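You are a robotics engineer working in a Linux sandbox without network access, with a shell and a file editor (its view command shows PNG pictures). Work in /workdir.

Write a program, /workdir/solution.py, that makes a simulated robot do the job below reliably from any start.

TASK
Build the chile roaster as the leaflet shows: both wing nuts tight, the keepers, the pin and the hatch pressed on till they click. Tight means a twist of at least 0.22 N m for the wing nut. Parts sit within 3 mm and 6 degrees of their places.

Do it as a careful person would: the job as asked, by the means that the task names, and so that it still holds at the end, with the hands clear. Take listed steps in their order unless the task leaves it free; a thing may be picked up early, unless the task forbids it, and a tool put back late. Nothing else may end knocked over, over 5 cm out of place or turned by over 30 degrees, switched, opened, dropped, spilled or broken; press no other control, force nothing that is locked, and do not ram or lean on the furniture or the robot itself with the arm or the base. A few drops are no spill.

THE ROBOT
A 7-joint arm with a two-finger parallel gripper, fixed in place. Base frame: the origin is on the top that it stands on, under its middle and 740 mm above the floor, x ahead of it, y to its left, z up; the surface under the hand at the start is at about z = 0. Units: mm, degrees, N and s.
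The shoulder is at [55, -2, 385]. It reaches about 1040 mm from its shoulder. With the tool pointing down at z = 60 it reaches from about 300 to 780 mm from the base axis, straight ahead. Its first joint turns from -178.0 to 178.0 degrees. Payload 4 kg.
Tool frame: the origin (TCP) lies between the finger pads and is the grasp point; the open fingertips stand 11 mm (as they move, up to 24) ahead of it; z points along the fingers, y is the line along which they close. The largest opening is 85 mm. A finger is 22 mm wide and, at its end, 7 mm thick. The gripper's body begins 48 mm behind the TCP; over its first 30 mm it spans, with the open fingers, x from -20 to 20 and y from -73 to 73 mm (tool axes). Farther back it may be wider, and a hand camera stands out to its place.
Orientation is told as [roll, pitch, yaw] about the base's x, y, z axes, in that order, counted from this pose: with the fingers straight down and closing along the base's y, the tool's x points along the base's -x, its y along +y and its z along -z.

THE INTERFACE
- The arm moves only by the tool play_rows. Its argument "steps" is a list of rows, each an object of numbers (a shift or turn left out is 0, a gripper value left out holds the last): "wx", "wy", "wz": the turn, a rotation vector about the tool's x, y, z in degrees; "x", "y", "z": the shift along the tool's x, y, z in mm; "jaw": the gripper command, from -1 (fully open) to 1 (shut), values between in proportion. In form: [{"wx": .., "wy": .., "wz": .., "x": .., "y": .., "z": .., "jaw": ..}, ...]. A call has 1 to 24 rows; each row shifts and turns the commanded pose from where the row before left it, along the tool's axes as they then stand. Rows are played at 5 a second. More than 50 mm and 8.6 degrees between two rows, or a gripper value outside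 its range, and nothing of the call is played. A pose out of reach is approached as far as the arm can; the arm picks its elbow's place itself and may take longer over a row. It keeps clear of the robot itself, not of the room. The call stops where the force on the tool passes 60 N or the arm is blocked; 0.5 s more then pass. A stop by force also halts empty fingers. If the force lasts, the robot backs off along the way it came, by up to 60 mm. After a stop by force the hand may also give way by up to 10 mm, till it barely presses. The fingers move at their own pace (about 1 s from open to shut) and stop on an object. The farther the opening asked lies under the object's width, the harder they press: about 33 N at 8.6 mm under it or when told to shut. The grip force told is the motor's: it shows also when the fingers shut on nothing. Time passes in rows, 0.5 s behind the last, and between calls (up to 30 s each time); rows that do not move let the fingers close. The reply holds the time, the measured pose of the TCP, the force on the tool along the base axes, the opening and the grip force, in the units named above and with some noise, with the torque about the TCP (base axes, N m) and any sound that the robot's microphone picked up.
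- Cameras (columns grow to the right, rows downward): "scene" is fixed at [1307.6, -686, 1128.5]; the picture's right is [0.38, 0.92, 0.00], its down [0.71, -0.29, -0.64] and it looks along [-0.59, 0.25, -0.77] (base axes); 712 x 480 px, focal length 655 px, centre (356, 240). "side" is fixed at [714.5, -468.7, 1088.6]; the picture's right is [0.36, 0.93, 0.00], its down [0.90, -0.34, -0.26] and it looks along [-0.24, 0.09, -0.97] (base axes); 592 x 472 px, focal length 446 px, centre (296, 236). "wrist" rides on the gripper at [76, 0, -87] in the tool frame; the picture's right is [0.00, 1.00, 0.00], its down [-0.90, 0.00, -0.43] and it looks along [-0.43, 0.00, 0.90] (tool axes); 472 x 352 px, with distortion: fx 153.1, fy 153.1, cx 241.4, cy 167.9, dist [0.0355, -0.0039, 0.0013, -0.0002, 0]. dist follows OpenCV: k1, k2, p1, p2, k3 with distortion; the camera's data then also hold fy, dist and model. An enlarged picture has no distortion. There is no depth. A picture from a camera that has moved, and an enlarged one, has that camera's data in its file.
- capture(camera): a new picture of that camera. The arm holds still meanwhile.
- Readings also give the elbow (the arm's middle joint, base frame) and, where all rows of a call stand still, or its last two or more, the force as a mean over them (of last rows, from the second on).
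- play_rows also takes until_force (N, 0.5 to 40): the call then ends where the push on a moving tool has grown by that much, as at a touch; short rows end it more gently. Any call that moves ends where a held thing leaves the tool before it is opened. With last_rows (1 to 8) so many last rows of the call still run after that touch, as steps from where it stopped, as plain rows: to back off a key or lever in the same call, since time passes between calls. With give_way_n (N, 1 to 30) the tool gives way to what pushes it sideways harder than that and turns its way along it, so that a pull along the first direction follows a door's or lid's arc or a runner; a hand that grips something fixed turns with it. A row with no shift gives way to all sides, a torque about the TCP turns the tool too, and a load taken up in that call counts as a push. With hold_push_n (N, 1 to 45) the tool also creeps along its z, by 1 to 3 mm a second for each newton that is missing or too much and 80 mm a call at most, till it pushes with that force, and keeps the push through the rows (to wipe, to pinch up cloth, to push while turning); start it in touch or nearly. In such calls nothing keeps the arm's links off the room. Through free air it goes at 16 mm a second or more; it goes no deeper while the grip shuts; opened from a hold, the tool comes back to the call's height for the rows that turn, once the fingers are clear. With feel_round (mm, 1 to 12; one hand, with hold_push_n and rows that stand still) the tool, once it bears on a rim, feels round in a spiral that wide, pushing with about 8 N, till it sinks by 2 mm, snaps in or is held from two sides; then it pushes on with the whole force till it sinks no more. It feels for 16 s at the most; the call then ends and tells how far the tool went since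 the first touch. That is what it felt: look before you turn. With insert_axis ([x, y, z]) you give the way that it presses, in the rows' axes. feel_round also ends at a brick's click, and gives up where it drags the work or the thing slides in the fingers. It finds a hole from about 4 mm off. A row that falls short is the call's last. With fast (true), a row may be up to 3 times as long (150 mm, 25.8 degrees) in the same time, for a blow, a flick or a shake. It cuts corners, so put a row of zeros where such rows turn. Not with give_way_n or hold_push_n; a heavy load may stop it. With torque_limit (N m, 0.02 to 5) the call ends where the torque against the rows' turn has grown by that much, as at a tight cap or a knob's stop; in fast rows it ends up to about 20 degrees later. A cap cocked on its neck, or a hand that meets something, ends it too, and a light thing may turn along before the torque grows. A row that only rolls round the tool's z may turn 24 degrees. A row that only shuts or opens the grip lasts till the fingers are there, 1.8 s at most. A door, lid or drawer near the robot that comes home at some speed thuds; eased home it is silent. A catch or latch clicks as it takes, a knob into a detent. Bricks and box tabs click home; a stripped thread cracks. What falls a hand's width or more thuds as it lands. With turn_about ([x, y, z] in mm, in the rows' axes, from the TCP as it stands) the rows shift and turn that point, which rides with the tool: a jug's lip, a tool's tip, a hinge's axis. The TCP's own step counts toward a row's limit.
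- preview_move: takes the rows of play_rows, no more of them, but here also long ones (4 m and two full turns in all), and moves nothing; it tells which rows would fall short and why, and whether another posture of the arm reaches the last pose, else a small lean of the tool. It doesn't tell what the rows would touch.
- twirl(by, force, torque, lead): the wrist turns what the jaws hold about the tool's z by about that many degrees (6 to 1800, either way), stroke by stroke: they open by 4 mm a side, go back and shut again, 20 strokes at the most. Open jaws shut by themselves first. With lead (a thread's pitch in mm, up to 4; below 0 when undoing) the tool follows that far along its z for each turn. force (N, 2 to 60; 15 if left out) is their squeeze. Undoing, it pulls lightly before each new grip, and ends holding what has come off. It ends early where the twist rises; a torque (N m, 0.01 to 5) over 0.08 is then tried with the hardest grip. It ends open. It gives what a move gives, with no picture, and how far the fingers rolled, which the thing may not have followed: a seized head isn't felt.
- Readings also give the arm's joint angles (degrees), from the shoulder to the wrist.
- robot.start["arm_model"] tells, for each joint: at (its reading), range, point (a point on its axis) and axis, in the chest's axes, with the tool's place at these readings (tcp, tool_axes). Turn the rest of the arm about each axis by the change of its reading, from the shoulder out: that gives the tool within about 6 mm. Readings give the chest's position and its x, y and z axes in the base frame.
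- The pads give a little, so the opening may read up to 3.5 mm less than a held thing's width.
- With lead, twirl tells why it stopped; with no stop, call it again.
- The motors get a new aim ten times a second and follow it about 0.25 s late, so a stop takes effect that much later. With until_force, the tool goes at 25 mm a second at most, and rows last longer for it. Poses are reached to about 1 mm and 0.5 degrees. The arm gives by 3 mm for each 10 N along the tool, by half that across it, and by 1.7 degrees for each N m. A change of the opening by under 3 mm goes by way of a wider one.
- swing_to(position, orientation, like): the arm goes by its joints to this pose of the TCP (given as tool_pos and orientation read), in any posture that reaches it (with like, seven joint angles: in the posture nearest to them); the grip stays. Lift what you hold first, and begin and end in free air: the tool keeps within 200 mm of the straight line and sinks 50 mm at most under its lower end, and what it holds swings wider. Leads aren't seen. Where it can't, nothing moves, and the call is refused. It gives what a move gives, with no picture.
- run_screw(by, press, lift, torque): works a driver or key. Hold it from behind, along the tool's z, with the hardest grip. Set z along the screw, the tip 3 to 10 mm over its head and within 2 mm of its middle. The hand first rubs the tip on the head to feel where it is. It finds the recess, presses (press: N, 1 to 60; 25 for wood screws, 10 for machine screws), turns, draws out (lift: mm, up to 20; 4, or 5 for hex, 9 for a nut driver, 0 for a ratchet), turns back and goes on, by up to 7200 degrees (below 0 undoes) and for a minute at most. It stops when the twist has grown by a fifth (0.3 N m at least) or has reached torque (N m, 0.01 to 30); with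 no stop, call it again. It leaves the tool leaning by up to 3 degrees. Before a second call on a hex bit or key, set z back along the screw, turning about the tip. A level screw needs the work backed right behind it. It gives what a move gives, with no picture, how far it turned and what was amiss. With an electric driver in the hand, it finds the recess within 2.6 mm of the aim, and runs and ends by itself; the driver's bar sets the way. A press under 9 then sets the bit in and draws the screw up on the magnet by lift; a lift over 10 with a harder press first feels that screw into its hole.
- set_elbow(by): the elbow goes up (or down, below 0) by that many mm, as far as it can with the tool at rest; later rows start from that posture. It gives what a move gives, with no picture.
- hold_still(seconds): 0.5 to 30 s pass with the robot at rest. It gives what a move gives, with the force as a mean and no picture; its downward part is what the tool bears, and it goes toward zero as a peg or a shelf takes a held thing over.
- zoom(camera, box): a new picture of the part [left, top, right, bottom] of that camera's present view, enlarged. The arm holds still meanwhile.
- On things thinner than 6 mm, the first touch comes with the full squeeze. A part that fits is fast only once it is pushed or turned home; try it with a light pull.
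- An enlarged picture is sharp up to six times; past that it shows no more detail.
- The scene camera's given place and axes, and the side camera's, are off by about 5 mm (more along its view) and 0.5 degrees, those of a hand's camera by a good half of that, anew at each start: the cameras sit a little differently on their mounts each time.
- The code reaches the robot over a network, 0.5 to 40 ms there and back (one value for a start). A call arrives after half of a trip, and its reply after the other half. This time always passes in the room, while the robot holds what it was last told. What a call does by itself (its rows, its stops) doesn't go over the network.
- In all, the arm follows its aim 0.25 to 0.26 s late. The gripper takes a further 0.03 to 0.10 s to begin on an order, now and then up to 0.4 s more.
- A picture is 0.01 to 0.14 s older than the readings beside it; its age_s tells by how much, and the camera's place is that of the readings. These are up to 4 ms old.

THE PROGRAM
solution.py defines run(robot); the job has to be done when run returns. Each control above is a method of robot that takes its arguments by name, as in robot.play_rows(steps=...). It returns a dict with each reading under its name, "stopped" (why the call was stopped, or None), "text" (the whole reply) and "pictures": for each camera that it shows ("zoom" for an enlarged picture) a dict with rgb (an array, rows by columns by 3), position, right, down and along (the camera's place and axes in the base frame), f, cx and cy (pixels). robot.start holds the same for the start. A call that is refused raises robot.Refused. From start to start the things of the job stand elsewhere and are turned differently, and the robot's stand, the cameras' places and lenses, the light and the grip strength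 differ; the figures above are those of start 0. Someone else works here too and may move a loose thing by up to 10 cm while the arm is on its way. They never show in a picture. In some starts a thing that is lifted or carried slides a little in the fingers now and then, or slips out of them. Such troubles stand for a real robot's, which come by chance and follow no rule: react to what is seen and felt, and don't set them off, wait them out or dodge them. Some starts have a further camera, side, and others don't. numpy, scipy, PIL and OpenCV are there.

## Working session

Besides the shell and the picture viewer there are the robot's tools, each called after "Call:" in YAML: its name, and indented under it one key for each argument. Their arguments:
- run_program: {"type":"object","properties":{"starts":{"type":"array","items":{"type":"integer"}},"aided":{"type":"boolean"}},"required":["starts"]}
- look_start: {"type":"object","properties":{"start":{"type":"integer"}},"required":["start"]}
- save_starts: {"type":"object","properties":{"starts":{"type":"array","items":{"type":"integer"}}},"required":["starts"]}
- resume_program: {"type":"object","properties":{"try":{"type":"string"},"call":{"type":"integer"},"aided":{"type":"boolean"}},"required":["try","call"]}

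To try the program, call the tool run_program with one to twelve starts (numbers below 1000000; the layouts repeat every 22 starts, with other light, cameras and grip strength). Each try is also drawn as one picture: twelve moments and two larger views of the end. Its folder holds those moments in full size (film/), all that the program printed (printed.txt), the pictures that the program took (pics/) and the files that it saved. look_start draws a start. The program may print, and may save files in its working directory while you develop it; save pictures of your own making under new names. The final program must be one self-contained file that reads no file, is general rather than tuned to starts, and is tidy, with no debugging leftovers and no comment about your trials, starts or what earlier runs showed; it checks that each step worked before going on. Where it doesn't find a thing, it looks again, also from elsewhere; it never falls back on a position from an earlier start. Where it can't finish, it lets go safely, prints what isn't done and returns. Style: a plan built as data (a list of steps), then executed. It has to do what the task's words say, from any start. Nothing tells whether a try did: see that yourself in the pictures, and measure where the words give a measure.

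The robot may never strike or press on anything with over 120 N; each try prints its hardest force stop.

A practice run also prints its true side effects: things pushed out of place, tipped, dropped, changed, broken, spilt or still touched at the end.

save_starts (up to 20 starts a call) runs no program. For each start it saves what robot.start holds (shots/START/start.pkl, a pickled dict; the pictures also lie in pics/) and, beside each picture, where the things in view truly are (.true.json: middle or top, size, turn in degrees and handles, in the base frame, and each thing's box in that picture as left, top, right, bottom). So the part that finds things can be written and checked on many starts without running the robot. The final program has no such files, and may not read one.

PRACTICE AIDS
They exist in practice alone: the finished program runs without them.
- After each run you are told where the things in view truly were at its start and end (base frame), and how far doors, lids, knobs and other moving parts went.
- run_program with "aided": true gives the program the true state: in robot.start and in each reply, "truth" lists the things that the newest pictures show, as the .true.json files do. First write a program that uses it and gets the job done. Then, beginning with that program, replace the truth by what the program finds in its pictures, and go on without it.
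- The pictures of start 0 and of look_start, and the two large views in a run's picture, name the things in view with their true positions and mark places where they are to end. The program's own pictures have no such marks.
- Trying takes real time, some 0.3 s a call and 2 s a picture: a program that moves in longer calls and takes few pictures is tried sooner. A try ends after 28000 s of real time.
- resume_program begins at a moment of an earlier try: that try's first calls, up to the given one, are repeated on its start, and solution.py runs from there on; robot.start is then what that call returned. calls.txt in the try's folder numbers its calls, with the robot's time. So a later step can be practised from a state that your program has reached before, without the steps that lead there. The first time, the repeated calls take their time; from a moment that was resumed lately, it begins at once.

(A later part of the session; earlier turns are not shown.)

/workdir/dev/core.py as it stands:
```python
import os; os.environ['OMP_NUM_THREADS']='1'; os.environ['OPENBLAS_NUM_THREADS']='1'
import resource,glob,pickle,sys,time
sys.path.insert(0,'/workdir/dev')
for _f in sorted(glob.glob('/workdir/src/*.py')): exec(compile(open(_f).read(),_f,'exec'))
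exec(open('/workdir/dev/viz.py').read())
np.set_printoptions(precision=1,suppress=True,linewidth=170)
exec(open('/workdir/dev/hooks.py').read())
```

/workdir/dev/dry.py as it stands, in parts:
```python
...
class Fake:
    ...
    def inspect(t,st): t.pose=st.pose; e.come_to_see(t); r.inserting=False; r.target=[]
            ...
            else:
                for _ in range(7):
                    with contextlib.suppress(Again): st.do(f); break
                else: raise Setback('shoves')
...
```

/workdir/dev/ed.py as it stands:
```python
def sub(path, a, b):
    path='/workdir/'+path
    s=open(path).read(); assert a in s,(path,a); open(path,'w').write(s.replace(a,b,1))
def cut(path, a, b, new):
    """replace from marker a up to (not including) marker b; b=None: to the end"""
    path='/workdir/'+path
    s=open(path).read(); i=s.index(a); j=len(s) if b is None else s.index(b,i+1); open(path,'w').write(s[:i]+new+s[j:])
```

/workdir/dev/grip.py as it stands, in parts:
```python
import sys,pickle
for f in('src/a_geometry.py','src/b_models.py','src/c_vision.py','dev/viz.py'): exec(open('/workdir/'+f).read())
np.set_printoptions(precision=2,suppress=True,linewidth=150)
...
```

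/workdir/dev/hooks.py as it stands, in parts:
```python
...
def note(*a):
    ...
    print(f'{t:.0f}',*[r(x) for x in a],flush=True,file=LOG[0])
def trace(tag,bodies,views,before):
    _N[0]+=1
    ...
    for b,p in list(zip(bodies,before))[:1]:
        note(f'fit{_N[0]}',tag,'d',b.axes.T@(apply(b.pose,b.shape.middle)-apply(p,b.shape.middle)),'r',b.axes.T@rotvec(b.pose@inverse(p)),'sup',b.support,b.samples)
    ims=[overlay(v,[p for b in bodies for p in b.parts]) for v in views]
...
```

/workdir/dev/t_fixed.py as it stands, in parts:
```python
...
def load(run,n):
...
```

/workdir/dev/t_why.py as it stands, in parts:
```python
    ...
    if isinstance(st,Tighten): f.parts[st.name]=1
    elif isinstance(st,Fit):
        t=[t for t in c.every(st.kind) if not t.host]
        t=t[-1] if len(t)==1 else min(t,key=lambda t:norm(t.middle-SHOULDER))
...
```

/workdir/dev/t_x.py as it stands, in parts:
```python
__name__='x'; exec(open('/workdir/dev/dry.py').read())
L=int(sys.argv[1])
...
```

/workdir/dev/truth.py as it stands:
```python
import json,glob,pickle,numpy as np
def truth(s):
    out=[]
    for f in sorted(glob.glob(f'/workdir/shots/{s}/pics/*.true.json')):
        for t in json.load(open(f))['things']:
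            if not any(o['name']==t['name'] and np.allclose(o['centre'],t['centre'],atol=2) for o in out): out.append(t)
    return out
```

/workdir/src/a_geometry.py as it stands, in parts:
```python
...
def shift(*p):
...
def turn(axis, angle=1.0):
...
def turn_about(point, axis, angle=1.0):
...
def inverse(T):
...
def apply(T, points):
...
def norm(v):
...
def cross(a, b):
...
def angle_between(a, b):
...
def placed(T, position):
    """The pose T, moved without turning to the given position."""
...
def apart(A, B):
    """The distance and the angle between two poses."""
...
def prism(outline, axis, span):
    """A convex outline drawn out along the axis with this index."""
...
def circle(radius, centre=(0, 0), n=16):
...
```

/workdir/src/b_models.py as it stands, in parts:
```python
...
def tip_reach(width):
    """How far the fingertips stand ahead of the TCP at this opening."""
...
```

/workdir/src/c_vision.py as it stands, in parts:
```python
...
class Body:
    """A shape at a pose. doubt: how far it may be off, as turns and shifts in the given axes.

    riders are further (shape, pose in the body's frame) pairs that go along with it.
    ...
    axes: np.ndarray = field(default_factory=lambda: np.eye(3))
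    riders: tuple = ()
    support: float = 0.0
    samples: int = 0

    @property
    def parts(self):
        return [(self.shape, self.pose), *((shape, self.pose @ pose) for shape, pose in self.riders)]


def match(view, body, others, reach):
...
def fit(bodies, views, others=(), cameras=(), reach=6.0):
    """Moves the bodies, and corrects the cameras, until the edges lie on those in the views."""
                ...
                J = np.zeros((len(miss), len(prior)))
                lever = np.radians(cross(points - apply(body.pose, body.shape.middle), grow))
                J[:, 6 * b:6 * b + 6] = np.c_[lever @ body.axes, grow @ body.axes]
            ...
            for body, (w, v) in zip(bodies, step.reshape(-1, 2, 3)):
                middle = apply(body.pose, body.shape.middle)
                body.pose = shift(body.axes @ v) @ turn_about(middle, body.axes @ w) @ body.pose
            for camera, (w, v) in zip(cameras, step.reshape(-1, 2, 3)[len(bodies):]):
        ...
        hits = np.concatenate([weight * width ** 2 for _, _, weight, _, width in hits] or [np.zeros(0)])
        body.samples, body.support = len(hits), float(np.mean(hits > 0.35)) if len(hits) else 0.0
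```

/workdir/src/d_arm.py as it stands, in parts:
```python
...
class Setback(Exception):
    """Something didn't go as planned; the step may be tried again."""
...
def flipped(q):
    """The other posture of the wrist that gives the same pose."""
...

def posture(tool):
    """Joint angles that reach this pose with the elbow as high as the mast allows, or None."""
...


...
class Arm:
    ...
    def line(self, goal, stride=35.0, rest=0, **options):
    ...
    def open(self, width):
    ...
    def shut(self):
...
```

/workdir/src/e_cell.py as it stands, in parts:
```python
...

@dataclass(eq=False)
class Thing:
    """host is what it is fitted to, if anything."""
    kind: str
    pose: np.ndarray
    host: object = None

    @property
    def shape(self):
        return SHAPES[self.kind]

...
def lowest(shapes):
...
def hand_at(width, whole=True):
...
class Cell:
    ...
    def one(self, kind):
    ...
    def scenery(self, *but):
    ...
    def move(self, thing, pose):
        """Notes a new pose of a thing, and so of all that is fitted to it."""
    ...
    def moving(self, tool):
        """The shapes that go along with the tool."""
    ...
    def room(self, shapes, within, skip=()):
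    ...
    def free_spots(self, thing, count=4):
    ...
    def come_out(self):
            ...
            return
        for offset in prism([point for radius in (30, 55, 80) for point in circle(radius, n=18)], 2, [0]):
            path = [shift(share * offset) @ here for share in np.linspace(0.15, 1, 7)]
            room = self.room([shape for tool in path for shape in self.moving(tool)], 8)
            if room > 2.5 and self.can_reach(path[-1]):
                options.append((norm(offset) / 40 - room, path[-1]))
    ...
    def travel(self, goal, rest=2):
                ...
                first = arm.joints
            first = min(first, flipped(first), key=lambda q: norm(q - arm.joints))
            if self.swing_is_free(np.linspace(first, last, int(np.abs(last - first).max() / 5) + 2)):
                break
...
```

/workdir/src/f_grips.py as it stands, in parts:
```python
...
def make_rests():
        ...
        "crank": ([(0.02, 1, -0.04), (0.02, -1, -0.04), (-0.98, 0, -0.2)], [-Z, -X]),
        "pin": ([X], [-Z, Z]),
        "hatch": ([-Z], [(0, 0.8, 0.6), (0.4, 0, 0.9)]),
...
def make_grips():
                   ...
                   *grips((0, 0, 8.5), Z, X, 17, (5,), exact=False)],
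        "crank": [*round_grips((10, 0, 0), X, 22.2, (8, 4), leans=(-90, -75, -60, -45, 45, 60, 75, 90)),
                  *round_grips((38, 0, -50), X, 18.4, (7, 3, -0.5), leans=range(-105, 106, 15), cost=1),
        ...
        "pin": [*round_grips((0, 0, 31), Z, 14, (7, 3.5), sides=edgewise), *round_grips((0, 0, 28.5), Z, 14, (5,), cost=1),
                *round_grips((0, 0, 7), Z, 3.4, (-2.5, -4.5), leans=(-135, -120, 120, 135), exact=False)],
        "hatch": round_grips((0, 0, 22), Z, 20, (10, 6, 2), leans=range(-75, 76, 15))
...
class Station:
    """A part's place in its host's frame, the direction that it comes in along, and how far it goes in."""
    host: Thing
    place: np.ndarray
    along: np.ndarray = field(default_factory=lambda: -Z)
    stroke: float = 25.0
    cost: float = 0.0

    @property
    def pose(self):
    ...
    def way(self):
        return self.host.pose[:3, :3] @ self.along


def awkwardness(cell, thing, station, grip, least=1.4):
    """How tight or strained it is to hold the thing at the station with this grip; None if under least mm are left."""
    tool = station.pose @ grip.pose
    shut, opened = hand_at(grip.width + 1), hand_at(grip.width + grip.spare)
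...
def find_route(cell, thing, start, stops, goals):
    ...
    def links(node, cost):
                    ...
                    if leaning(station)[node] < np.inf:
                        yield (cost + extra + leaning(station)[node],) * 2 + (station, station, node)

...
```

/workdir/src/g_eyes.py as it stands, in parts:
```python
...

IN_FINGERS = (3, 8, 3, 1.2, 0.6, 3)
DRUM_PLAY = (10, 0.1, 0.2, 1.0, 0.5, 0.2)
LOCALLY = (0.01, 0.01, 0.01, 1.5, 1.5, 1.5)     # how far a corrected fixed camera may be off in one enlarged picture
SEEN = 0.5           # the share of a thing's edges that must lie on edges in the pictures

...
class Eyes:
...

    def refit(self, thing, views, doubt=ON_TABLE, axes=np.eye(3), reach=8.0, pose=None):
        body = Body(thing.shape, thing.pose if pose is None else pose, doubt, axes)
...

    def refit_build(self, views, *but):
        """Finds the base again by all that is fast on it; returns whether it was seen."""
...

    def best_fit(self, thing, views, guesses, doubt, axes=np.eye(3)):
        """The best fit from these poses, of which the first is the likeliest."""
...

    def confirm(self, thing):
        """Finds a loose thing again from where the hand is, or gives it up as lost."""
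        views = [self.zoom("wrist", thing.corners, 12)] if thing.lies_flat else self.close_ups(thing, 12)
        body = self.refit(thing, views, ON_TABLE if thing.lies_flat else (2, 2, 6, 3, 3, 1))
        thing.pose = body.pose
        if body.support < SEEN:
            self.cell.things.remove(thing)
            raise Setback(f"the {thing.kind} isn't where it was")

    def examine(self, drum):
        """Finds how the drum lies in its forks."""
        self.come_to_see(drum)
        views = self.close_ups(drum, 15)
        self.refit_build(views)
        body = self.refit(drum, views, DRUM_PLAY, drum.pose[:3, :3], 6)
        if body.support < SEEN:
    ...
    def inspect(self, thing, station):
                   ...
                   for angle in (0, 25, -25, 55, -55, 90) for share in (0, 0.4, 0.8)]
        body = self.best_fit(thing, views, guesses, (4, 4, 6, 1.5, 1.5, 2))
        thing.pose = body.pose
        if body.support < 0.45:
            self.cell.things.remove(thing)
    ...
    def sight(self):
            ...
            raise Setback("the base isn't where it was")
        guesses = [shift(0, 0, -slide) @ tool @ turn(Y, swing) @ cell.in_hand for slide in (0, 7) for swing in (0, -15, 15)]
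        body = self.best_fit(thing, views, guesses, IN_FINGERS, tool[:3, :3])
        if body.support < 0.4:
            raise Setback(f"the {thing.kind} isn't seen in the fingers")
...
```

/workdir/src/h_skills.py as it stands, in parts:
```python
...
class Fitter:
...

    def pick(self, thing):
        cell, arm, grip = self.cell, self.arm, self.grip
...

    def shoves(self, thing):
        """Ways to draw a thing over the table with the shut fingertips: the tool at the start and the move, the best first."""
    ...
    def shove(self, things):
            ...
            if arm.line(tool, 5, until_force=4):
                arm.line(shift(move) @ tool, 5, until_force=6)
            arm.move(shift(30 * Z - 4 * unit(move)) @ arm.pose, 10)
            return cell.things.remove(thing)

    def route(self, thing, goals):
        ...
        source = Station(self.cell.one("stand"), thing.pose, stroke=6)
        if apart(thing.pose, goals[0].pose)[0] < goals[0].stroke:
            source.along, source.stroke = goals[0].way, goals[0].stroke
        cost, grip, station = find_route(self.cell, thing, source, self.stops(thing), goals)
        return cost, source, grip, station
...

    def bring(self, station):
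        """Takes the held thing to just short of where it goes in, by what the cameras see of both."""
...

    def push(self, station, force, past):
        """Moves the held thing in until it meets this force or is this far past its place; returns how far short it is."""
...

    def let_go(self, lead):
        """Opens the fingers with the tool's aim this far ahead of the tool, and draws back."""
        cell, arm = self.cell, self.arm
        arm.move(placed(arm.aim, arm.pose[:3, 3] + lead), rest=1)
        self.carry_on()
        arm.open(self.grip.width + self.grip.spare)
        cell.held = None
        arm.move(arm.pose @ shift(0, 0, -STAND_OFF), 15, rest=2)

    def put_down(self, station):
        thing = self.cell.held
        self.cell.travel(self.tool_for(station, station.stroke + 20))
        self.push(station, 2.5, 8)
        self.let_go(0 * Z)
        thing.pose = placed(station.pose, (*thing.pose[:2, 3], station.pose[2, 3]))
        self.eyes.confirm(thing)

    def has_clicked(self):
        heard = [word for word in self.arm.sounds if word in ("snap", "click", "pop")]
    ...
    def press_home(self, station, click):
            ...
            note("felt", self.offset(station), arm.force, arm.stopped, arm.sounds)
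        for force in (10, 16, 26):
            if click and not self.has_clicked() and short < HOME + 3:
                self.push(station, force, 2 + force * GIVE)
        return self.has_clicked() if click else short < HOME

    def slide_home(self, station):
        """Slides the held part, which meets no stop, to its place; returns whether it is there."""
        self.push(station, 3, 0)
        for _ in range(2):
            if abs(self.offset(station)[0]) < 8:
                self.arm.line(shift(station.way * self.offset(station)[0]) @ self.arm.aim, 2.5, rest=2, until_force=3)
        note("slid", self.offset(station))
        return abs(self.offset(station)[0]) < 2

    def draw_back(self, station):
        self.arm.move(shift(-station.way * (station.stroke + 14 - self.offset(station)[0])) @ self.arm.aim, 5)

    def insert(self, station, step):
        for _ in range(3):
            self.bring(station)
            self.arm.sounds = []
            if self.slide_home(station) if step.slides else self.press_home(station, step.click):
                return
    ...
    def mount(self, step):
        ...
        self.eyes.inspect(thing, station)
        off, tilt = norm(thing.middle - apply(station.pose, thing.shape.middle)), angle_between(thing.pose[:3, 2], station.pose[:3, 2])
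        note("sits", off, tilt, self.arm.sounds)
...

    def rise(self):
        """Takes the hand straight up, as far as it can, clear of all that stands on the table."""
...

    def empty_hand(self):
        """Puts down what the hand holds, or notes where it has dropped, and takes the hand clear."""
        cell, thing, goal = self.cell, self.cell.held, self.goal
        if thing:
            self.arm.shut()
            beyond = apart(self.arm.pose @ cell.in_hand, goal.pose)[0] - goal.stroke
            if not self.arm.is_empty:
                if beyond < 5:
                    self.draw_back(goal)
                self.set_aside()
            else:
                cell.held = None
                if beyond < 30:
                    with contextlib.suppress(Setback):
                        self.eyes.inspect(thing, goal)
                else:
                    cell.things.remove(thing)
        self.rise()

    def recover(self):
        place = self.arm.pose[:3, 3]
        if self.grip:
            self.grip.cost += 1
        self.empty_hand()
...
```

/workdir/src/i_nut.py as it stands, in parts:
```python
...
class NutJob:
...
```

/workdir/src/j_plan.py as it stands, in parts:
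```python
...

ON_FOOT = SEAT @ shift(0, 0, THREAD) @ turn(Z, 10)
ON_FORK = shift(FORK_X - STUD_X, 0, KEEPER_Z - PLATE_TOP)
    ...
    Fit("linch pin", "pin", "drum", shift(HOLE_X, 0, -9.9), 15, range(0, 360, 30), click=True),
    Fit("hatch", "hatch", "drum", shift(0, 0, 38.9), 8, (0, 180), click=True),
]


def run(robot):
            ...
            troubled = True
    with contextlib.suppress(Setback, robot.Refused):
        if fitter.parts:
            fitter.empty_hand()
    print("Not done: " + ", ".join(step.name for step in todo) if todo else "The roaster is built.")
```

```bash
cd /workdir && cp -r src /tmp/src_bak_0130 && python - <<'E'
import sys; sys.path.insert(0,'dev')
from ed import *
# --- vision: pivot
p='src/c_vision.py'
sub(p,'''    """A shape at a pose. doubt: how far it may be off, as turns and shifts in the given axes.
''','''    """A shape at a pose. doubt: how far it may be off, as turns about its pivot and shifts in the given axes.
''')
sub(p,'''    riders: tuple = ()
    support: float = 0.0
    samples: int = 0
''','''    riders: tuple = ()
    pivot: np.ndarray = None
    support: float = 0.0
    samples: int = 0

    @property
    def centre(self):
        return apply(self.pose, self.shape.middle if self.pivot is None else self.pivot)
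''')
sub(p,'''cross(points - apply(body.pose, body.shape.middle), grow))''','''cross(points - body.centre, grow))''')
sub(p,'''                middle = apply(body.pose, body.shape.middle)
                body.pose = shift(body.axes @ v) @ turn_about(middle, body.axes @ w) @ body.pose''','''                body.pose = shift(body.axes @ v) @ turn_about(body.centre, body.axes @ w) @ body.pose''')
sub(p,'''body.samples, body.support = len(hits), float(np.mean(hits > 0.35)) if len(hits) else 0.0''','''body.samples, body.support = len(hits), np.sum(hits > 0.35) / max(len(hits), 25)''')
# --- eyes
p='src/g_eyes.py'
sub(p,'''IN_FINGERS = (3, 8, 3, 1.2, 0.6, 3)''','''IN_FINGERS = (4, 8, 3, 1.5, 0.6, 3)''')
sub(p,'''SEEN = 0.5           # the share of a thing's edges that must lie on edges in the pictures''','''SEEN, WELL_SEEN, PLAIN = 0.5, 0.65, 0.85        # shares of a thing's edges that lie on edges in the pictures''')
cut(p,'''    def refit(self, thing, views''','''    def refit_build''','''    def refit(self, thing, views, doubt, guesses=None, reach=6.0, **options):
        """The best fit from the thing's pose or from these poses, of which the first is the likeliest."""
        bodies = []
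        for guess in guesses or [thing.pose]:
            bodies.append(Body(thing.shape, guess, doubt, **options))
            fit(bodies[-1:], views, self.cell.scenery(thing), reach=reach)
            if bodies[-1].support > PLAIN:
                break
        trace(thing.kind, sorted(bodies, key=lambda body: -body.support - 0.06 * (body is bodies[0]))[:1], views, [thing.pose], len(bodies))
        return max(bodies, key=lambda body: body.support + 0.06 * (body is bodies[0]))

''')
cut(p,'''    def best_fit''','''    def examine''','''    def confirm(self, thing):
        """Finds a loose thing again from where the hand is, or gives it up as lost."""
        if thing.lies_flat:
            body = self.refit(thing, [self.zoom("wrist", thing.corners, 12)], ON_TABLE, reach=8)
        if not thing.lies_flat or body.support < PLAIN:
            body = self.refit(thing, self.close_ups(thing, 12), (4, 4, 6, 4, 4, 1), reach=8)
        thing.pose = body.pose
        if body.support < SEEN:
            self.cell.things.remove(thing)
            raise Setback(f"the {thing.kind} isn't where it was")

''')
sub(p,'''self.refit(drum, views, DRUM_PLAY, drum.pose[:3, :3], 6)''','''self.refit(drum, views, DRUM_PLAY, axes=drum.pose[:3, :3])''')
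sub(p,'''        body = self.best_fit(thing, views, guesses, (4, 4, 6, 1.5, 1.5, 2))
        thing.pose = body.pose
        if body.support < 0.45:''','''        body = self.refit(thing, views, (4, 4, 6, 1.5, 1.5, 2), guesses)
        thing.pose = body.pose
        if body.support < WELL_SEEN:''')
sub(p,'''        guesses = [shift(0, 0, -slide) @ tool @ turn(Y, swing) @ cell.in_hand for slide in (0, 7) for swing in (0, -15, 15)]
        body = self.best_fit(thing, views, guesses, IN_FINGERS, tool[:3, :3])
        if body.support < 0.4:''','''        pads = (0, 0, tip_reach(self.arm.width) - 7)
        guesses = [shift(0, 0, -slide) @ tool @ turn_about(pads, Y, swing) @ cell.in_hand
                   for swing in (0, -15, 15, -35, 35, -60, 60) for slide in (0, 7)]
        body = self.refit(thing, views, IN_FINGERS, guesses, axes=tool[:3, :3], pivot=apply(inverse(cell.in_hand), pads))
        if body.support < WELL_SEEN - 0.05:''')
sub('dev/hooks.py','def trace(tag,bodies,views,before):','def trace(tag,bodies,views,before,n=""):')
sub('dev/hooks.py',"'sup',b.support,b.samples)","'sup',b.support,b.samples,n if n!=1 else '')")
# --- grips
p='src/f_grips.py'
sub(p,'''                *round_grips((0, 0, 7), Z, 3.4, (-2.5, -4.5), leans=(-135, -120, 120, 135), exact=False)],''','''                *round_grips((0, 0, 28.5), Z, 14, (5,), leans=(-135, -120, 120, 135), sides=(-6.5, 6.5), exact=False)],''')
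sub(p,'''        "crank": [*round_grips((10, 0, 0), X, 22.2, (8, 4), leans=(-90, -75, -60, -45, 45, 60, 75, 90)),''','''        "crank": [*round_grips((12, 0, 0), X, 22.2, (8, 4), leans=(-90, -75, -60, -45, 45, 60, 75, 90)),''')
sub(p,'''    """A part's place in its host's frame, the direction that it comes in along, and how far it goes in."""''','''    """A part's place in its host's frame, the direction that it comes in along, and how far it goes in.

    The part may be let go as much as slack short of its place.
    """''')
sub(p,'''    stroke: float = 25.0
    cost: float = 0.0
''','''    stroke: float = 25.0
    cost: float = 0.0
    slack: float = 0.0
''')
sub(p,'''        return self.host.pose[:3, :3] @ self.along
''','''        return self.host.pose[:3, :3] @ self.along

    @property
    def release(self):
        return replace(self, place=shift(-self.slack * self.along) @ self.place)
''')
sub(p,'''(station, station, node)''','''(station, station.release, node)''')
E
grep -n "ON_TABLE\|\.refit(\|best_fit" src/*.py | cut -c1-160
```

```text
src/f_search.py:7:ON_TABLE = (0.3, 0.3, 8, 6, 6, 0.2)
src/f_search.py:202:            body = Body(shape, pose, ANYHOW if loose else ON_TABLE)
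src/g_eyes.py:142:            body = self.refit(thing, [self.zoom("wrist", thing.corners, 12)], ON_TABLE, reach=8)
src/g_eyes.py:144:            body = self.refit(thing, self.close_ups(thing, 12), (4, 4, 6, 4, 4, 1), reach=8)
src/g_eyes.py:155:        body = self.refit(drum, views, DRUM_PLAY, axes=drum.pose[:3, :3])
src/g_eyes.py:168:        body = self.refit(thing, views, (4, 4, 6, 1.5, 1.5, 2), guesses)
src/g_eyes.py:183:        body = self.refit(thing, views, IN_FINGERS, guesses, axes=tool[:3, :3], pivot=apply(inverse(cell.in_hand), pads))
src/g_survey.py:155:            body = eyes.refit(thing, views, (0.01,) * 6, reach=2)
```

```bash
cd /workdir && python - <<'E'
import sys; sys.path.insert(0,'dev')
from ed import *
p='src/g_eyes.py'
sub(p,'SEEN, WELL_SEEN, PLAIN = 0.5, 0.65, 0.85 ','SEEN, WELL_SEEN, PLAIN = 0.5, 0.6, 0.85  ')
sub(p,'WELL_SEEN - 0.05','WELL_SEEN')
sub(p,'''        if body.support < SEEN:
            self.cell.things.remove(thing)''','''        if body.support < WELL_SEEN:
            self.cell.things.remove(thing)''')
p='src/e_cell.py'
sub(p,'''        for offset in prism([point for radius in (30, 55, 80)''','''        least = min(2.5, self.room(self.moving(here), 3) - 0.5)
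        for offset in prism([point for radius in (30, 55, 80)''')
sub(p,'''            if room > 2.5 and self.can_reach(path[-1]):''','''            if room > max(least, 0) and self.can_reach(path[-1]):''')
p='src/h_skills.py'
cut(p,'''    def pick(self, thing):''','''    def shoves''','''    def take_hold(self, thing):
        cell, arm, grip = self.cell, self.arm, self.grip
        arm.open(grip.width + grip.spare)
        cell.travel(thing.pose @ grip.pose @ shift(0, 0, -STAND_OFF))
        if not thing.host:
            self.eyes.confirm(thing)
        tool = thing.pose @ grip.pose
        arm.move(tool @ shift(0, 0, 10 - STAND_OFF))
        arm.line(tool, 5, rest=1, until_force=6)
        if apart(arm.pose, tool)[0] < 4:
            arm.shut()
        note("gripped", arm.width, grip.width, (inverse(tool) @ arm.pose)[:3, 3], arm.force)
        if abs(arm.width - grip.width) > 3.5:
            self.open_and_leave()
            if not thing.host:
                cell.things.remove(thing)
            raise Setback(f"the fingers missed the {thing.kind}")
        cell.in_hand = shift((inverse(arm.pose) @ tool)[:3, 3] * (1, 0, 1)) @ inverse(grip.pose)

    def open_and_leave(self):
        self.arm.open(self.grip.width + self.grip.spare)
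        self.cell.held = None
        self.arm.move(self.arm.pose @ shift(0, 0, -STAND_OFF), 15, rest=2)

    def pick(self, thing):
        """Grips the thing and lifts it off its station, but not into anything that stands over it."""
        cell, arm = self.cell, self.arm
        self.take_hold(thing)
        cell.held = thing
        path = [shift(-self.source.way * up) @ arm.aim for up in np.arange(1.5, self.source.stroke + 16, 2)]
        rooms = [cell.room(cell.moving(tool), 4) for tool in path] + [-np.inf]
        top = next(i for i, room in enumerate(rooms) if room > 0 and rooms[i + 1] < min(room - 0.2, 3) or i == len(path) - 1)
        arm.move(path[top], 10, rest=2)

    def stops(self, thing, rests=FIRM_RESTS):
        """Stations on the table where the thing may be put down to be gripped anew. The pin is thinner than a fingertip is wide."""
        cell, spins, slack = (self.cell, range(0, 360, 30), 8.5) if thing.kind == "pin" else (self.cell, [0], 0)
        stations = [Station(cell.one("stand"), shift(*spot, 0) @ turn(Z, yaw) @ rest @ turn(Z, spin), stroke=10, cost=cost, slack=slack)
                    for cost, spot in cell.free_spots(thing) for rest in rests[thing.kind] for spin in spins for yaw in range(0, 360, 45)]
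        return [station for station in stations if cell.room([(thing.shape, station.pose)], 8, [thing]) >= 8]

''')
sub(p,'''                arm.line(shift(move) @ tool, 5, until_force=6)
''','''                arm.line(shift(move) @ tool, 5, until_force=6)
            note("shove", move, arm.pose[:3, 3] - tool[:3, 3], angle_between(tool[:3, 2], -Z), arm.force, arm.stopped)
''')
sub(p,'''        if apart(thing.pose, goals[0].pose)[0] < goals[0].stroke:
            source.along, source.stroke = goals[0].way, goals[0].stroke
''','''        if apart(thing.pose, goals[0].pose)[0] < goals[0].stroke:
            source = replace(goals[0], place=inverse(goals[0].host.pose) @ thing.pose)
''')
cut(p,'''    def bring(self''','''    def push''','''    def hover(self, station):
        """A pose of the tool short of the station, raised as far as need be for its camera to see what it holds."""
        cell, options = self.cell, []
        for up in (0, 25, 50):
            tool = shift(0, 0, up) @ self.tool_for(station, station.stroke + 14)
            cell.held.pose = tool @ cell.in_hand
            if not up or cell.can_reach(tool):
                options.append((self.eyes.share_seen("wrist", cell.held, tool) - up / 300, up, tool))
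        note("hover", [option[0] for option in options])
        return max(options)[2]

    def centre_on(self, station, onward, aside=0 * X):
        """Moves the held thing onward, and most of the way to the station's axis or to a line this far aside of it."""
        self.arm.move(shift(station.way * onward + 0.7 * (aside - self.offset(station)[1])) @ self.arm.aim, 5, rest=1)

    def bring(self, station):
        """Takes the held thing to just short of where it goes in, by what the cameras see of both."""
        cell = self.cell
        cell.travel(self.hover(station))
        self.carry_on()
        self.eyes.sight()
        if awkwardness(cell, cell.held, station, self.present_grip(), -2) is None:
            raise Setback(f"the {cell.held.kind} has slid too far in the fingers")
        self.arm.move(self.tool_for(station, station.stroke + 7), 8, rest=1)
        for _ in range(2):
            self.centre_on(station, 2)
        note("over", self.offset(station))

''')
cut(p,'''    def let_go(self''','''    def has_clicked''','''    def let_go(self, lead):
        """Opens the fingers with the tool's aim this far ahead of the tool, and draws back."""
        self.arm.move(placed(self.arm.aim, self.arm.pose[:3, 3] + lead), rest=1)
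        self.carry_on()
        self.open_and_leave()

    def put_down(self, station):
        """Lowers the held thing until it bears, or the fingertips all but touch the table."""
        thing = self.cell.held
        self.cell.travel(self.tool_for(station, station.stroke + 20))
        self.push(station, 2.5, min(8, lowest([(hand_at(self.arm.width), self.tool_for(station, 0))]) - 0.5))
        self.let_go(0 * Z)
        thing.pose = placed(station.pose, (*thing.pose[:2, 3], station.pose[2, 3]))
        self.eyes.confirm(thing)

''')
cut(p,'''        for force in (10, 16, 26):''','''    def draw_back''','''        for force in (10, 16, 26):
            if click and not self.has_clicked() and -HOME - 1.5 < short < HOME + 3:
                short = self.push(station, force, min(short, 0) + 2 + force * GIVE)
        return self.has_clicked() if click else abs(short) < HOME

    def slide_home(self, station):
        """Slides the held part, which meets no stop, to its place; where it catches, it is tried a little to each side."""
        short = self.push(station, 3, 0)
        for aside in [0 * X, *prism(circle(1.3, n=7)[[0, 3, 6, 2, 5, 1, 4]], 0, [0]) @ station.pose[:3, :3].T]:
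            if short > HOME:
                if short > station.stroke - 5 and aside.any():
                    self.centre_on(station, -1.5, aside)
                    self.centre_on(station, -0.5, aside)
                short = self.push(station, 3.5, 0)
        for _ in range(2):
            if abs(short) < HOME:
                self.arm.line(shift(station.way * short) @ self.arm.aim, 2.5, rest=2, until_force=4)
                short = self.offset(station)[0]
        note("slid", self.offset(station))
        return abs(short) < 2

''')
cut(p,'''        off, tilt = norm(''','''    def rise''','''        off = norm(apply(thing.pose, [0 * X, thing.shape.middle]) - apply(station.pose, [0 * X, thing.shape.middle])).min()
        tilt = angle_between(thing.pose[:3, 2], station.pose[:3, 2])
        note("sits", off, tilt, self.arm.sounds)
        if off > HOME or tilt > 7 + 4 * step.slides or step.click and not self.has_clicked():
            raise Setback(f"the {step.kind} doesn't sit right")
        thing.pose, thing.host, self.parts[step.name] = station.pose, host, thing

    def level(self, drum, hatch):
        """Turns the drum by the hatch's knob until the hatch is uppermost."""
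        for _ in range(3):
            self.eyes.examine(drum)
            lean = np.degrees(np.arcsin(drum.pose[2, 1]))
            note("lean", lean)
            if abs(lean) < 3:
                return
            self.take_hold(hatch)
            self.arm.move(drum.pose @ turn(X, -lean) @ inverse(drum.pose) @ self.arm.aim, 1.5, rest=2)
            self.open_and_leave()
            self.cell.move(drum, drum.pose @ turn(X, -lean))

    def set_aside(self):
        """Puts the held thing down: in a firm rest if its grip allows that, else where it was, else in any rest."""
        cell, thing, grip = self.cell, self.cell.held, self.present_grip()

        def leaning(station):
            return angle_between((station.pose @ grip.pose)[:3, 2], -Z)

        was = [self.source] if self.source.host.kind == "stand" else []
        for stations in (self.stops(thing), was, self.stops(thing, OTHER_RESTS)):
            for station in sorted(stations, key=lambda station: station.cost + (leaning(station) / 32) ** 2):
                if leaning(station) < 70 and awkwardness(cell, thing, station.release, grip, 0.3) is not None:
                    return self.put_down(station)
        self.put_down(self.put_down_as_held())

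''')
sub(p,'''        self.put_down(self.put_down_as_held())
''','''        hanging = self.arm.pose @ cell.in_hand
        low = lowest([(thing.shape, hanging)])
        self.put_down(Station(cell.one("stand"), placed(hanging, (*cell.free_spots(thing)[0][1], hanging[2, 3] - low))))
''')
cut(p,'''    def empty_hand''','''    def recover''','''    def empty_hand(self):
        """Puts down what the hand holds, or notes where it has dropped, and takes the hand clear."""
        cell, arm, thing, goal = self.cell, self.arm, self.cell.held, self.goal
        if thing:
            arm.shut()
            beyond = apart(arm.pose @ cell.in_hand, goal.pose)[0] - goal.stroke
            caught = abs(arm.width - self.grip.width) > 3.5 and cell.room([(hand_at(arm.width), arm.pose)], 2) < 2
            if caught:
                self.open_and_leave()
            if caught or arm.is_empty:
                cell.held = None
                if beyond < 30 and goal.host.kind != "stand":
                    with contextlib.suppress(Setback):
                        self.eyes.inspect(thing, goal)
                else:
                    cell.things.remove(thing)
            else:
                if beyond < 5:
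                    self.draw_back(goal)
                self.set_aside()
        self.rise()

''')
p='src/j_plan.py'
sub(p,'''ON_FOOT = ''','''@dataclass(eq=False)
class Level:
    name: str

    def do(self, fitter):
        fitter.level(fitter.parts["drum"], fitter.parts["hatch"])
        fitter.parts[self.name] = fitter.parts["drum"]


ON_FOOT = ''')
sub(p,'''8, (0, 180), click=True),
]''','''8, (0, 180), click=True),
    Level("turning the hatch uppermost"),
]''')
sub(p,'''    with contextlib.suppress(Setback, robot.Refused):
        if fitter.parts:
            fitter.empty_hand()
''','''    for _ in range(3 * bool(fitter.parts)):
        with contextlib.suppress(Setback, robot.Refused):
            fitter.empty_hand()
            break
''')
sub('dev/dry.py',"            else:\n                for _ in range(7):","            elif isinstance(st,Fit):\n                for _ in range(7):")
E
(python dev/dry.py 0 2 5 15 19 7 2>&1 | cut -c1-400) & (python dev/dry.py 4 16 13 11 17 12 2>&1 | cut -c1-400); wait
```

```text
4 err2.1keeper upr:0>0 upr:0>0 nut:0>0 nut:0>0 spr:15>15,0>0 dru:0>0 kee:0>0 kee:15>15 cra:9>2,30>61,55>64(18s) pin:0>0 hat:15>15 sim 419
16 err3.6crank upr:0>0 upr:0>0 nut:0>0 nut:30>30 spr:0>0 dru:0>0 kee:0>0 kee:0>0 cra:11>2,30>61,33>45(12s) pin:0>0 hat:30>30 sim 384 crank:unreach
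13 err1.4nut upr:0>0 upr:0>0 nut:0>0 nut:0>0 spr:15>15 dru:20>20 kee:0>0 kee:0>0 cra:29>64 pin:0>0 hat:15>15 sim 321
11 err1.4keeper upr:0>0 upr:15>15 nut:0>0 nut:15>15 spr:0>0 dru:0>0 kee:0>0 kee:1>0 cra:2>2,30>61,33>45(8s) pin:0>0 hat:0>0 sim 383
17 err1.3crank upr:0>0 upr:0>0 nut:0>0 nut:0>0 spr:30>30,0>0 dru:0>0 kee:0>0 kee:0>0 cra:2>2,30>61,33>45 pin:0>0 hat:15>15 sim 420 crank:rolljump
12 err1.8hatch upr:0>0 upr:0>0 nut:0>0 nut:0>0 spr:15>15,0>0 dru:0>0 kee:15>15 kee:15>15 cra:15>15 pin:0>0 hat:0>0 sim 362
0 err1.5drum upr:0>0 upr:15>15,0>0 nut:0>0 nut:0>0 spr:0>0 dru:0>0 kee:0>0 [right keeper: no grip leads the keeper to its place []](26s) cra:0>0 pin:60>30,45>45 hat:0>0 sim 345
2 err1.2crank upr:0>0 upr:0>0 nut:0>0 nut:0>0 spr:0>0 dru:0>0 kee:0>0 kee:0>0 cra:15>15 [linch pin: no grip leads the pin to its place []](112s) hat:0>0 sim 297
5 err1.1nut upr:0>0 upr:15>15 nut:0>0 nut:0>0 spr:30>30,0>0 dru:0>0 kee:0>0 kee:0>0 cra:15>15 pin:30>60 hat:0>0 sim 351
15 err1.2keeper upr:0>0 upr:30>30 nut:0>0 nut:0>0 spr:0>0 dru:0>0 kee:0>0 kee:0>0 cra:15>15 pin:45>45 hat:15>15 sim 338
19 err1.1hatch upr:0>0 upr:0>0 nut:0>0 nut:0>0 spr:15>15 dru:0>0 kee:0>0 kee:0>0 cra:0>0 pin:45>45 hat:0>0 sim 342
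7 err1.4keeper upr:0>0 upr:0>0 nut:0>0 nut:0>0 spr:0>0 dru:20>20 kee:0>0 kee:30>30 cra:2>2,30>61,33>45 pin:0>0 hat:0>0 sim 402 crank:unreach
```

```bash
cd /workdir && cat dev/t_why.py; python - <<'E'
import sys; sys.path.insert(0,'dev')
from truth import truth
for L in (0,2):
  for t in truth(L): print(L,t['name'],t['centre'],round(t['yaw']),round(t['tilt']))
E
python dev/dry.py 7 -v 2>&1 | grep -B3 -A2 "UNREACH" | cut -c1-200 | head -30;  python dev/dry.py 17 -v 2>&1 | grep -B3 -A2 "ROLLJUMP" | cut -c1-200 | head -30
```

```text
__name__='x'; exec(open('/workdir/dev/dry.py').read())
L=int(sys.argv[1]); r,f=setup(L); c=f.cell; LOG[0]=open('/dev/null','w')
for st in PLAN[1:]:
    if st.name==sys.argv[2]: break
    if isinstance(st,Tighten): f.parts[st.name]=1
    elif isinstance(st,Fit):
        t=[t for t in c.every(st.kind) if not t.host]
        t=t[-1] if len(t)==1 else min(t,key=lambda t:norm(t.middle-SHOULDER))
        t.host=f.parts[st.host]; t.pose=t.host.pose@st.place; f.parts[st.name]=t
def why(t,src,lim):
    n=collections.Counter()
    for g in GRIPS[t.kind]:
        tool=src.pose@g.pose; lean=angle_between(tool[:3,2],-Z)
        if lean>lim: continue
        w='suit' if not suits(t.kind,g) else 'table' if lowest([(hand_at(g.width+1),tool),(hand_at(g.width+g.spare),tool)])<1.4 else 'reach' if posture(tool) is None else 'other' if awkwardness(c,t,src,g) is None else 'OK'
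        n[(g.width,int(round(lean/15)*15),w)]+=1
    print(' '.join(f'{k[0]}/{k[1]}/{k[2]}:{v}' for k,v in sorted(n.items())))
for t in [t for t in c.every(st.kind) if not t.host]:
    print(t.middle,t.pose[:3,:3].round(2).tolist(),c.free_spots(t),len(f.stops(t)))
    why(t,Station(c.one('stand'),t.pose),66)
if '-g' in sys.argv:
    print('goal'); why(t,Station(f.parts[st.host],st.place,st.along,st.stroke),92)
0 roaster base [460.0, -285.0, 19.0] 0 0
0 roaster upright [697.0, -395.0, 56.0] 167 0
0 roaster upright [304.0, -410.0, 56.0] 93 0
0 flame spreader [198.0, -271.0, 8.0] 1 0
0 mesh drum [770.0, -159.0, 46.0] 13 0
0 crank [593.0, -447.0, 35.0] -37 1
0 wing nut [445.0, -89.0, 11.0] 143 0
0 axle keeper [897.0, -348.0, 9.0] -70 0
0 wing nut [219.0, -348.0, 11.0] -169 0
0 axle keeper [120.0, -374.0, 9.0] -82 0
0 drum hatch [284.0, -131.0, 15.0] -4 0
0 linch pin [721.0, -237.0, 19.0] -150 180
2 roaster base [393.0, 393.0, 19.0] -179 0
2 roaster upright [161.0, 454.0, 56.0] -46 0
2 roaster upright [658.0, 414.0, 56.0] 90 0
2 flame spreader [697.0, 323.0, 8.0] -167 0
2 mesh drum [81.0, 272.0, 46.0] 176 0
2 crank [-30.0, 518.0, 35.0] -61 1
2 wing nut [503.0, 289.0, 11.0] -13 0
2 axle keeper [296.0, 270.0, 9.0] -177 0
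2 wing nut [332.0, 251.0, 11.0] 91 0
2 axle keeper [356.0, 522.0, 9.0] -145 0
2 drum hatch [713.0, 173.0, 15.0] 22 0
2 linch pin [261.0, 473.0, 19.0] 37 180
2 chile roaster leaflet [402.0, 25.0, 133.0] 174 0
271 route crank 26.68 lean 30.07 60.72 18.4 22 False
279 gripped 18.4 18.4 [0 0 0] [0 0 0]
296 route crank 4.38 lean 33.04 44.85 22.2 22 True
296 UNREACH [-21.93 70.63 0 141.96 -14.13 -92.23 -22.42] [490.25 -255.95 141.45]
296 UNREACH [-21.93 70.63 0 141.96 -14.13 -92.23 -22.42] [497.12 -260.04 174.62]
296 UNREACH [-21.93 70.63 0 141.96 -14.13 -92.23 -22.42] [504 -264.13 207.79]
311 gripped 22.2 22.2 [0 -0 0] [0 0 0]
313 hover (1 0.92 0.83)
308 JUMP [77.84 57.27 0 113.18 125.43 34.11 -162.7] [79.5 60.5 -0 116.28 -47.35 -44.95 11.33] line move
308 JUMP [79.5 60.5 -0 116.28 132.65 44.95 -168.67] [80.68 64.63 -0 118.57 -42.98 -56.29 8.21] line move
308 JUMP [80.68 64.63 -0 118.57 137.02 56.29 -171.79] [81.22 69.49 0 119.93 -40.03 -67.78 6.82] line move
308 ROLLJUMP [81.22 69.49 0 119.93 139.97 67.78 -173.18] [81.22 69.49 0 119.93 -40.03 -67.78 6.82]
308 JUMP [81.22 69.49 0 119.93 139.97 67.78 -173.18] [81.22 69.49 0 119.93 -40.03 -67.78 6.82] line move
308 ROLLJUMP [81.22 69.49 0 119.93 139.97 67.78 -173.18] [81.22 69.49 0 119.93 -40.03 -67.78 6.82]
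308 JUMP [81.22 69.49 0 119.93 139.97 67.78 -173.18] [81.22 69.49 0 119.93 -40.03 -67.78 6.82] line move
312 ROLLJUMP [81.22 69.49 0 119.93 139.97 67.78 -173.18] [81.22 69.88 0 119.72 -39.98 -67.92 6.69]
312 JUMP [81.22 69.49 0 119.93 139.97 67.78 -173.18] [81.22 69.88 0 119.72 -39.98 -67.92 6.69] line push
312 ROLLJUMP [81.22 69.88 0 119.72 140.02 67.92 -173.31] [81.22 70.27 0 119.51 -39.93 -68.05 6.57]
312 JUMP [81.22 69.88 0 119.72 140.02 67.92 -173.31] [81.22 70.27 0 119.51 -39.93 -68.05 6.57] line push
312 ROLLJUMP [81.22 70.27 0 119.51 140.07 68.05 -173.43] [81.22 70.65 -0 119.3 -39.89 -68.19 6.44]
312 JUMP [81.22 70.27 0 119.51 140.07 68.05 -173.43] [81.22 70.65 -0 119.3 -39.89 -68.19 6.44] line push
312 ROLLJUMP [81.22 70.65 -0 119.3 140.11 68.19 -173.56] [81.22 71.04 0 119.09 -39.84 -68.32 6.33]
312 JUMP [81.22 70.65 -0 119.3 140.11 68.19 -173.56] [81.22 71.04 0 119.09 -39.84 -68.32 6.33] line push
312 ROLLJUMP [81.22 71.04 0 119.09 140.16 68.32 -173.67] [81.22 71.42 -0 118.88 -39.8 -68.45 6.21]
312 JUMP [81.22 71.04 0 119.09 140.16 68.32 -173.67] [81.22 71.42 -0 118.88 -39.8 -68.45 6.21] line push
312 ROLLJUMP [81.22 71.42 -0 118.88 140.2 68.45 -173.79] [81.22 71.8 0 118.66 -39.76 -68.57 6.1]
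312 JUMP [81.22 71.42 -0 118.88 140.2 68.45 -173.79] [81.22 71.8 0 118.66 -39.76 -68.57 6.1] line push
312 ROLLJUMP [81.22 71.8 0 118.66 140.24 68.57 -173.9] [81.22 72.18 -0 118.44 -39.72 -68.7 5.99]
312 JUMP [81.22 71.8 0 118.66 140.24 68.57 -173.9] [81.22 72.18 -0 118.44 -39.72 -68.7 5.99] line push
312 ROLLJUMP [81.22 72.18 -0 118.44 140.28 68.7 -174.01] [81.22 72.56 -0 118.21 -39.68 -68.82 5.88]
312 JUMP [81.22 72.18 -0 118.44 140.28 68.7 -174.01] [81.22 72.56 -0 118.21 -39.68 -68.82 5.88] line push
312 ROLLJUMP [81.22 72.56 -0 118.21 140.32 68.82 -174.12] [81.22 72.94 0 117.99 -39.64 -68.94 5.78]
312 JUMP [81.22 72.56 -0 118.21 140.32 68.82 -174.12] [81.22 72.94 0 117.99 -39.64 -68.94 5.78] line push
312 ROLLJUMP [81.22 72.94 0 117.99 140.36 68.94 -174.22] [81.22 73.32 0 117.76 -39.61 -69.05 5.67]
312 JUMP [81.22 72.94 0 117.99 140.36 68.94 -174.22] [81.22 73.32 0 117.76 -39.61 -69.05 5.67] line push
312 ROLLJUMP [81.22 73.32 0 117.76 140.39 69.05 -174.33] [81.22 73.7 -0 117.53 -39.57 -69.16 5.57]
312 JUMP [81.22 73.32 0 117.76 140.39 69.05 -174.33] [81.22 73.7 -0 117.53 -39.57 -69.16 5.57] line push
312 ROLLJUMP [81.22 73.7 -0 117.53 140.43 69.16 -174.43] [81.22 74.07 -0 117.3 -39.54 -69.27 5.48]
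```

View /workdir/runs/038_start90/film.png

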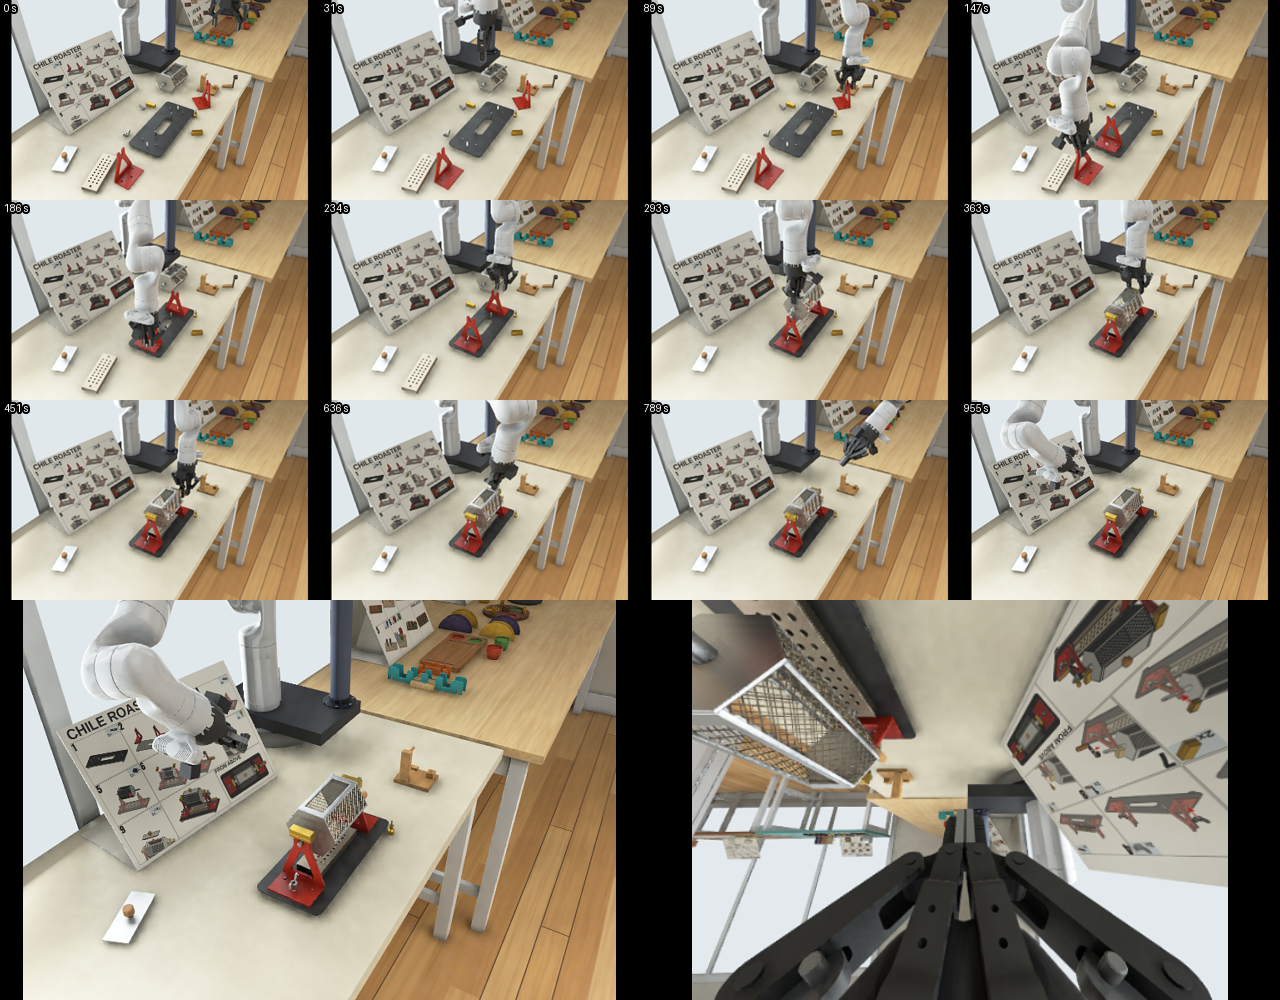

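```bash
cd /workdir && python - <<'E'
import sys; sys.path.insert(0,'dev')
from ed import *
sub('src/f_grips.py','"pin": ([X], [-Z, Z]),','"pin": ([X, Z], [-Z]),')
sub('src/e_cell.py','''            first = min(first, flipped(first), key=lambda q: norm(q - arm.joints))
''','''            first, last = akin(first, arm.joints), akin(last, posture(goal))
''')
sub('src/d_arm.py','''def posture(tool):''','''def akin(q, like):
    """Of the two postures of the wrist, the one nearer to this."""
    return q if like is None else min(q, flipped(q), key=lambda option: norm(option - like))


def posture(tool):''')
sub('src/h_skills.py','''        cell, spins, slack = (self.cell, range(0, 360, 30), 8.5) if thing.kind == "pin" else (self.cell, [0], 0)
        stations = [Station(cell.one("stand"), shift(*spot, 0) @ turn(Z, yaw) @ rest @ turn(Z, spin), stroke=10, cost=cost, slack=slack)
                    for cost, spot in cell.free_spots(thing) for rest in rests[thing.kind] for spin in spins for yaw in range(0, 360, 45)]
''','''        cell, stations = self.cell, []
        for (cost, spot), rest, yaw in itertools.product(cell.free_spots(thing), rests[thing.kind], range(0, 360, 45)):
            spins, slack = (range(0, 360, 30), 8.5) if thing.kind == "pin" and abs(rest[2, 2]) < 0.5 else ([0], 0)
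            place = shift(*spot, 0) @ turn(Z, yaw) @ rest
            stations += [Station(cell.one("stand"), place @ turn(Z, spin), stroke=10, cost=cost, slack=slack) for spin in spins]
''')
sub('src/h_skills.py','The pin is thinner than a fingertip is wide.','A lying pin is lower than a slanted fingertip.')
E
(python dev/dry.py 2 17 2>&1 | cut -c1-400) & (python dev/dry.py 0 4 2>&1 | cut -c1-400); wait; grep -n "FIRM_RESTS\|OTHER_RESTS" src/f_search.py; for t in 91:39[0-9] 90:46[0-9] 93:48[0-9]; do s=${t%%:*}; grep CHECKP runs/038_start$s/log.txt | grep "crank\|linch" | head -4; done
```

```text
2 err1.2crank upr:0>0 upr:0>0 nut:0>0 nut:0>0 spr:0>0 dru:0>0 kee:0>0 kee:0>0 cra:15>15 pin:0>0,60>30,60>30(33s) hat:0>0 sim 367
17 err1.3crank upr:0>0 upr:0>0 nut:0>0 nut:0>0 spr:30>30,0>0 dru:0>0 kee:0>0 kee:0>0 cra:2>2,30>61,33>45(9s) pin:0>0 hat:15>15 sim 424 crank:rolljump
0 err1.5drum upr:0>0 upr:15>15,0>0 nut:0>0 nut:0>0 spr:0>0 dru:0>0 kee:0>0 [right keeper: no grip leads the keeper to its place []](26s) cra:0>0 pin:60>30,45>45(9s) hat:0>0 sim 345
4 err2.1keeper upr:0>0 upr:0>0 nut:0>0 nut:0>0 spr:15>15,0>0 dru:0>0 kee:0>0 kee:15>15 cra:9>2,30>61,55>64(20s) pin:0>0 hat:15>15 sim 419
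142:    rests = np.array(FIRM_RESTS[kind][:1] + FIRM_RESTS[kind] + OTHER_RESTS[kind])
396 CHECKPOINT crank 395.8 cpu 101 rss 296
446 CHECKPOINT linch pin 446.4 cpu 105 rss 296
369 CHECKPOINT crank 368.7 cpu 103 rss 309
422 CHECKPOINT crank 421.7 cpu 112 rss 309
466 CHECKPOINT linch pin 466.1 cpu 116 rss 309
512 CHECKPOINT linch pin 511.9 cpu 134 rss 309
434 CHECKPOINT crank 433.6 cpu 113 rss 299
481 CHECKPOINT linch pin 481.1 cpu 118 rss 299
```

```bash
cd /workdir && grep " 433.6 s" runs/038_start93/calls.txt; grep " 368.7 s" runs/038_start90/calls.txt; python dev/dry.py 17 -v 2>&1 | grep -B4 -m1 "ROLLJUMP" | cut -c1-200; python - <<'E'
import pickle
d=pickle.load(open('/workdir/shots/1/start.pkl','rb'))
print([j['range'] for j in d['arm_model']['joints']] if isinstance(d['arm_model'],dict) and 'joints' in d['arm_model'] else d['arm_model'])
E
```

```text
296 433.6 s play_rows
297 433.6 s zoom
298 433.6 s zoom
299 433.6 s zoom
249 368.7 s play_rows
312 JUMP [75.81 55.02 -0 109.4 112.31 24.43 -150.96] [77.84 57.27 0 113.18 -54.57 -34.11 17.3] line move
312 JUMP [77.84 57.27 0 113.18 125.43 34.11 -162.7] [79.5 60.5 -0 116.28 -47.35 -44.95 11.33] line move
312 JUMP [79.5 60.5 -0 116.28 132.65 44.95 -168.67] [80.68 64.63 -0 118.57 -42.98 -56.29 8.21] line move
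312 JUMP [80.68 64.63 -0 118.57 137.02 56.29 -171.79] [81.22 69.49 0 119.93 -40.03 -67.78 6.82] line move
312 ROLLJUMP [81.22 69.49 0 119.93 139.97 67.78 -173.18] [81.22 69.49 0 119.93 -40.03 -67.78 6.82]
{'at': [29.01, 22.31, -14.05, 99.39, 6.15, 59.0, 134.77], 'range': [[-175.0, 175.0], [-126.0, 126.0], [-175.0, 175.0], [2.0, 145.0], [-175.0, 175.0], [-117.0, 117.0], [-175.0, 175.0]], 'point': [[60.0, 0.0, -128.3], [62.6, -4.7, 0.0], [135.5, 28.5, 194.7], [201.1, 71.9, 389.9], [322.8, 203.5, 283.3], [386.6, 268.1, 228.8], [386.6, 268.4, 61.3]], 'axis': [[0.0, 0.0, 1.0], [-0.4849, 0.8745, 0.0], [-0.332, -0.1841, -0.9252], [-0.6669, 0.7394, 0.0922], [-0.604, -0.6088, 0.5143], [-0.7098, 0.7044, 0.0003], [-0.0003, -0.0008, 1.0]], 'slides': [False, False, False, False, False, False, False], 'tcp': [386.6, 268.5, -80.7], 'tool_axes': [[-1.0, 0.0003, -0.0003], [0.0003, 1.0, 0.0008], [0.0003, 0.0008, -1.0]]}
```

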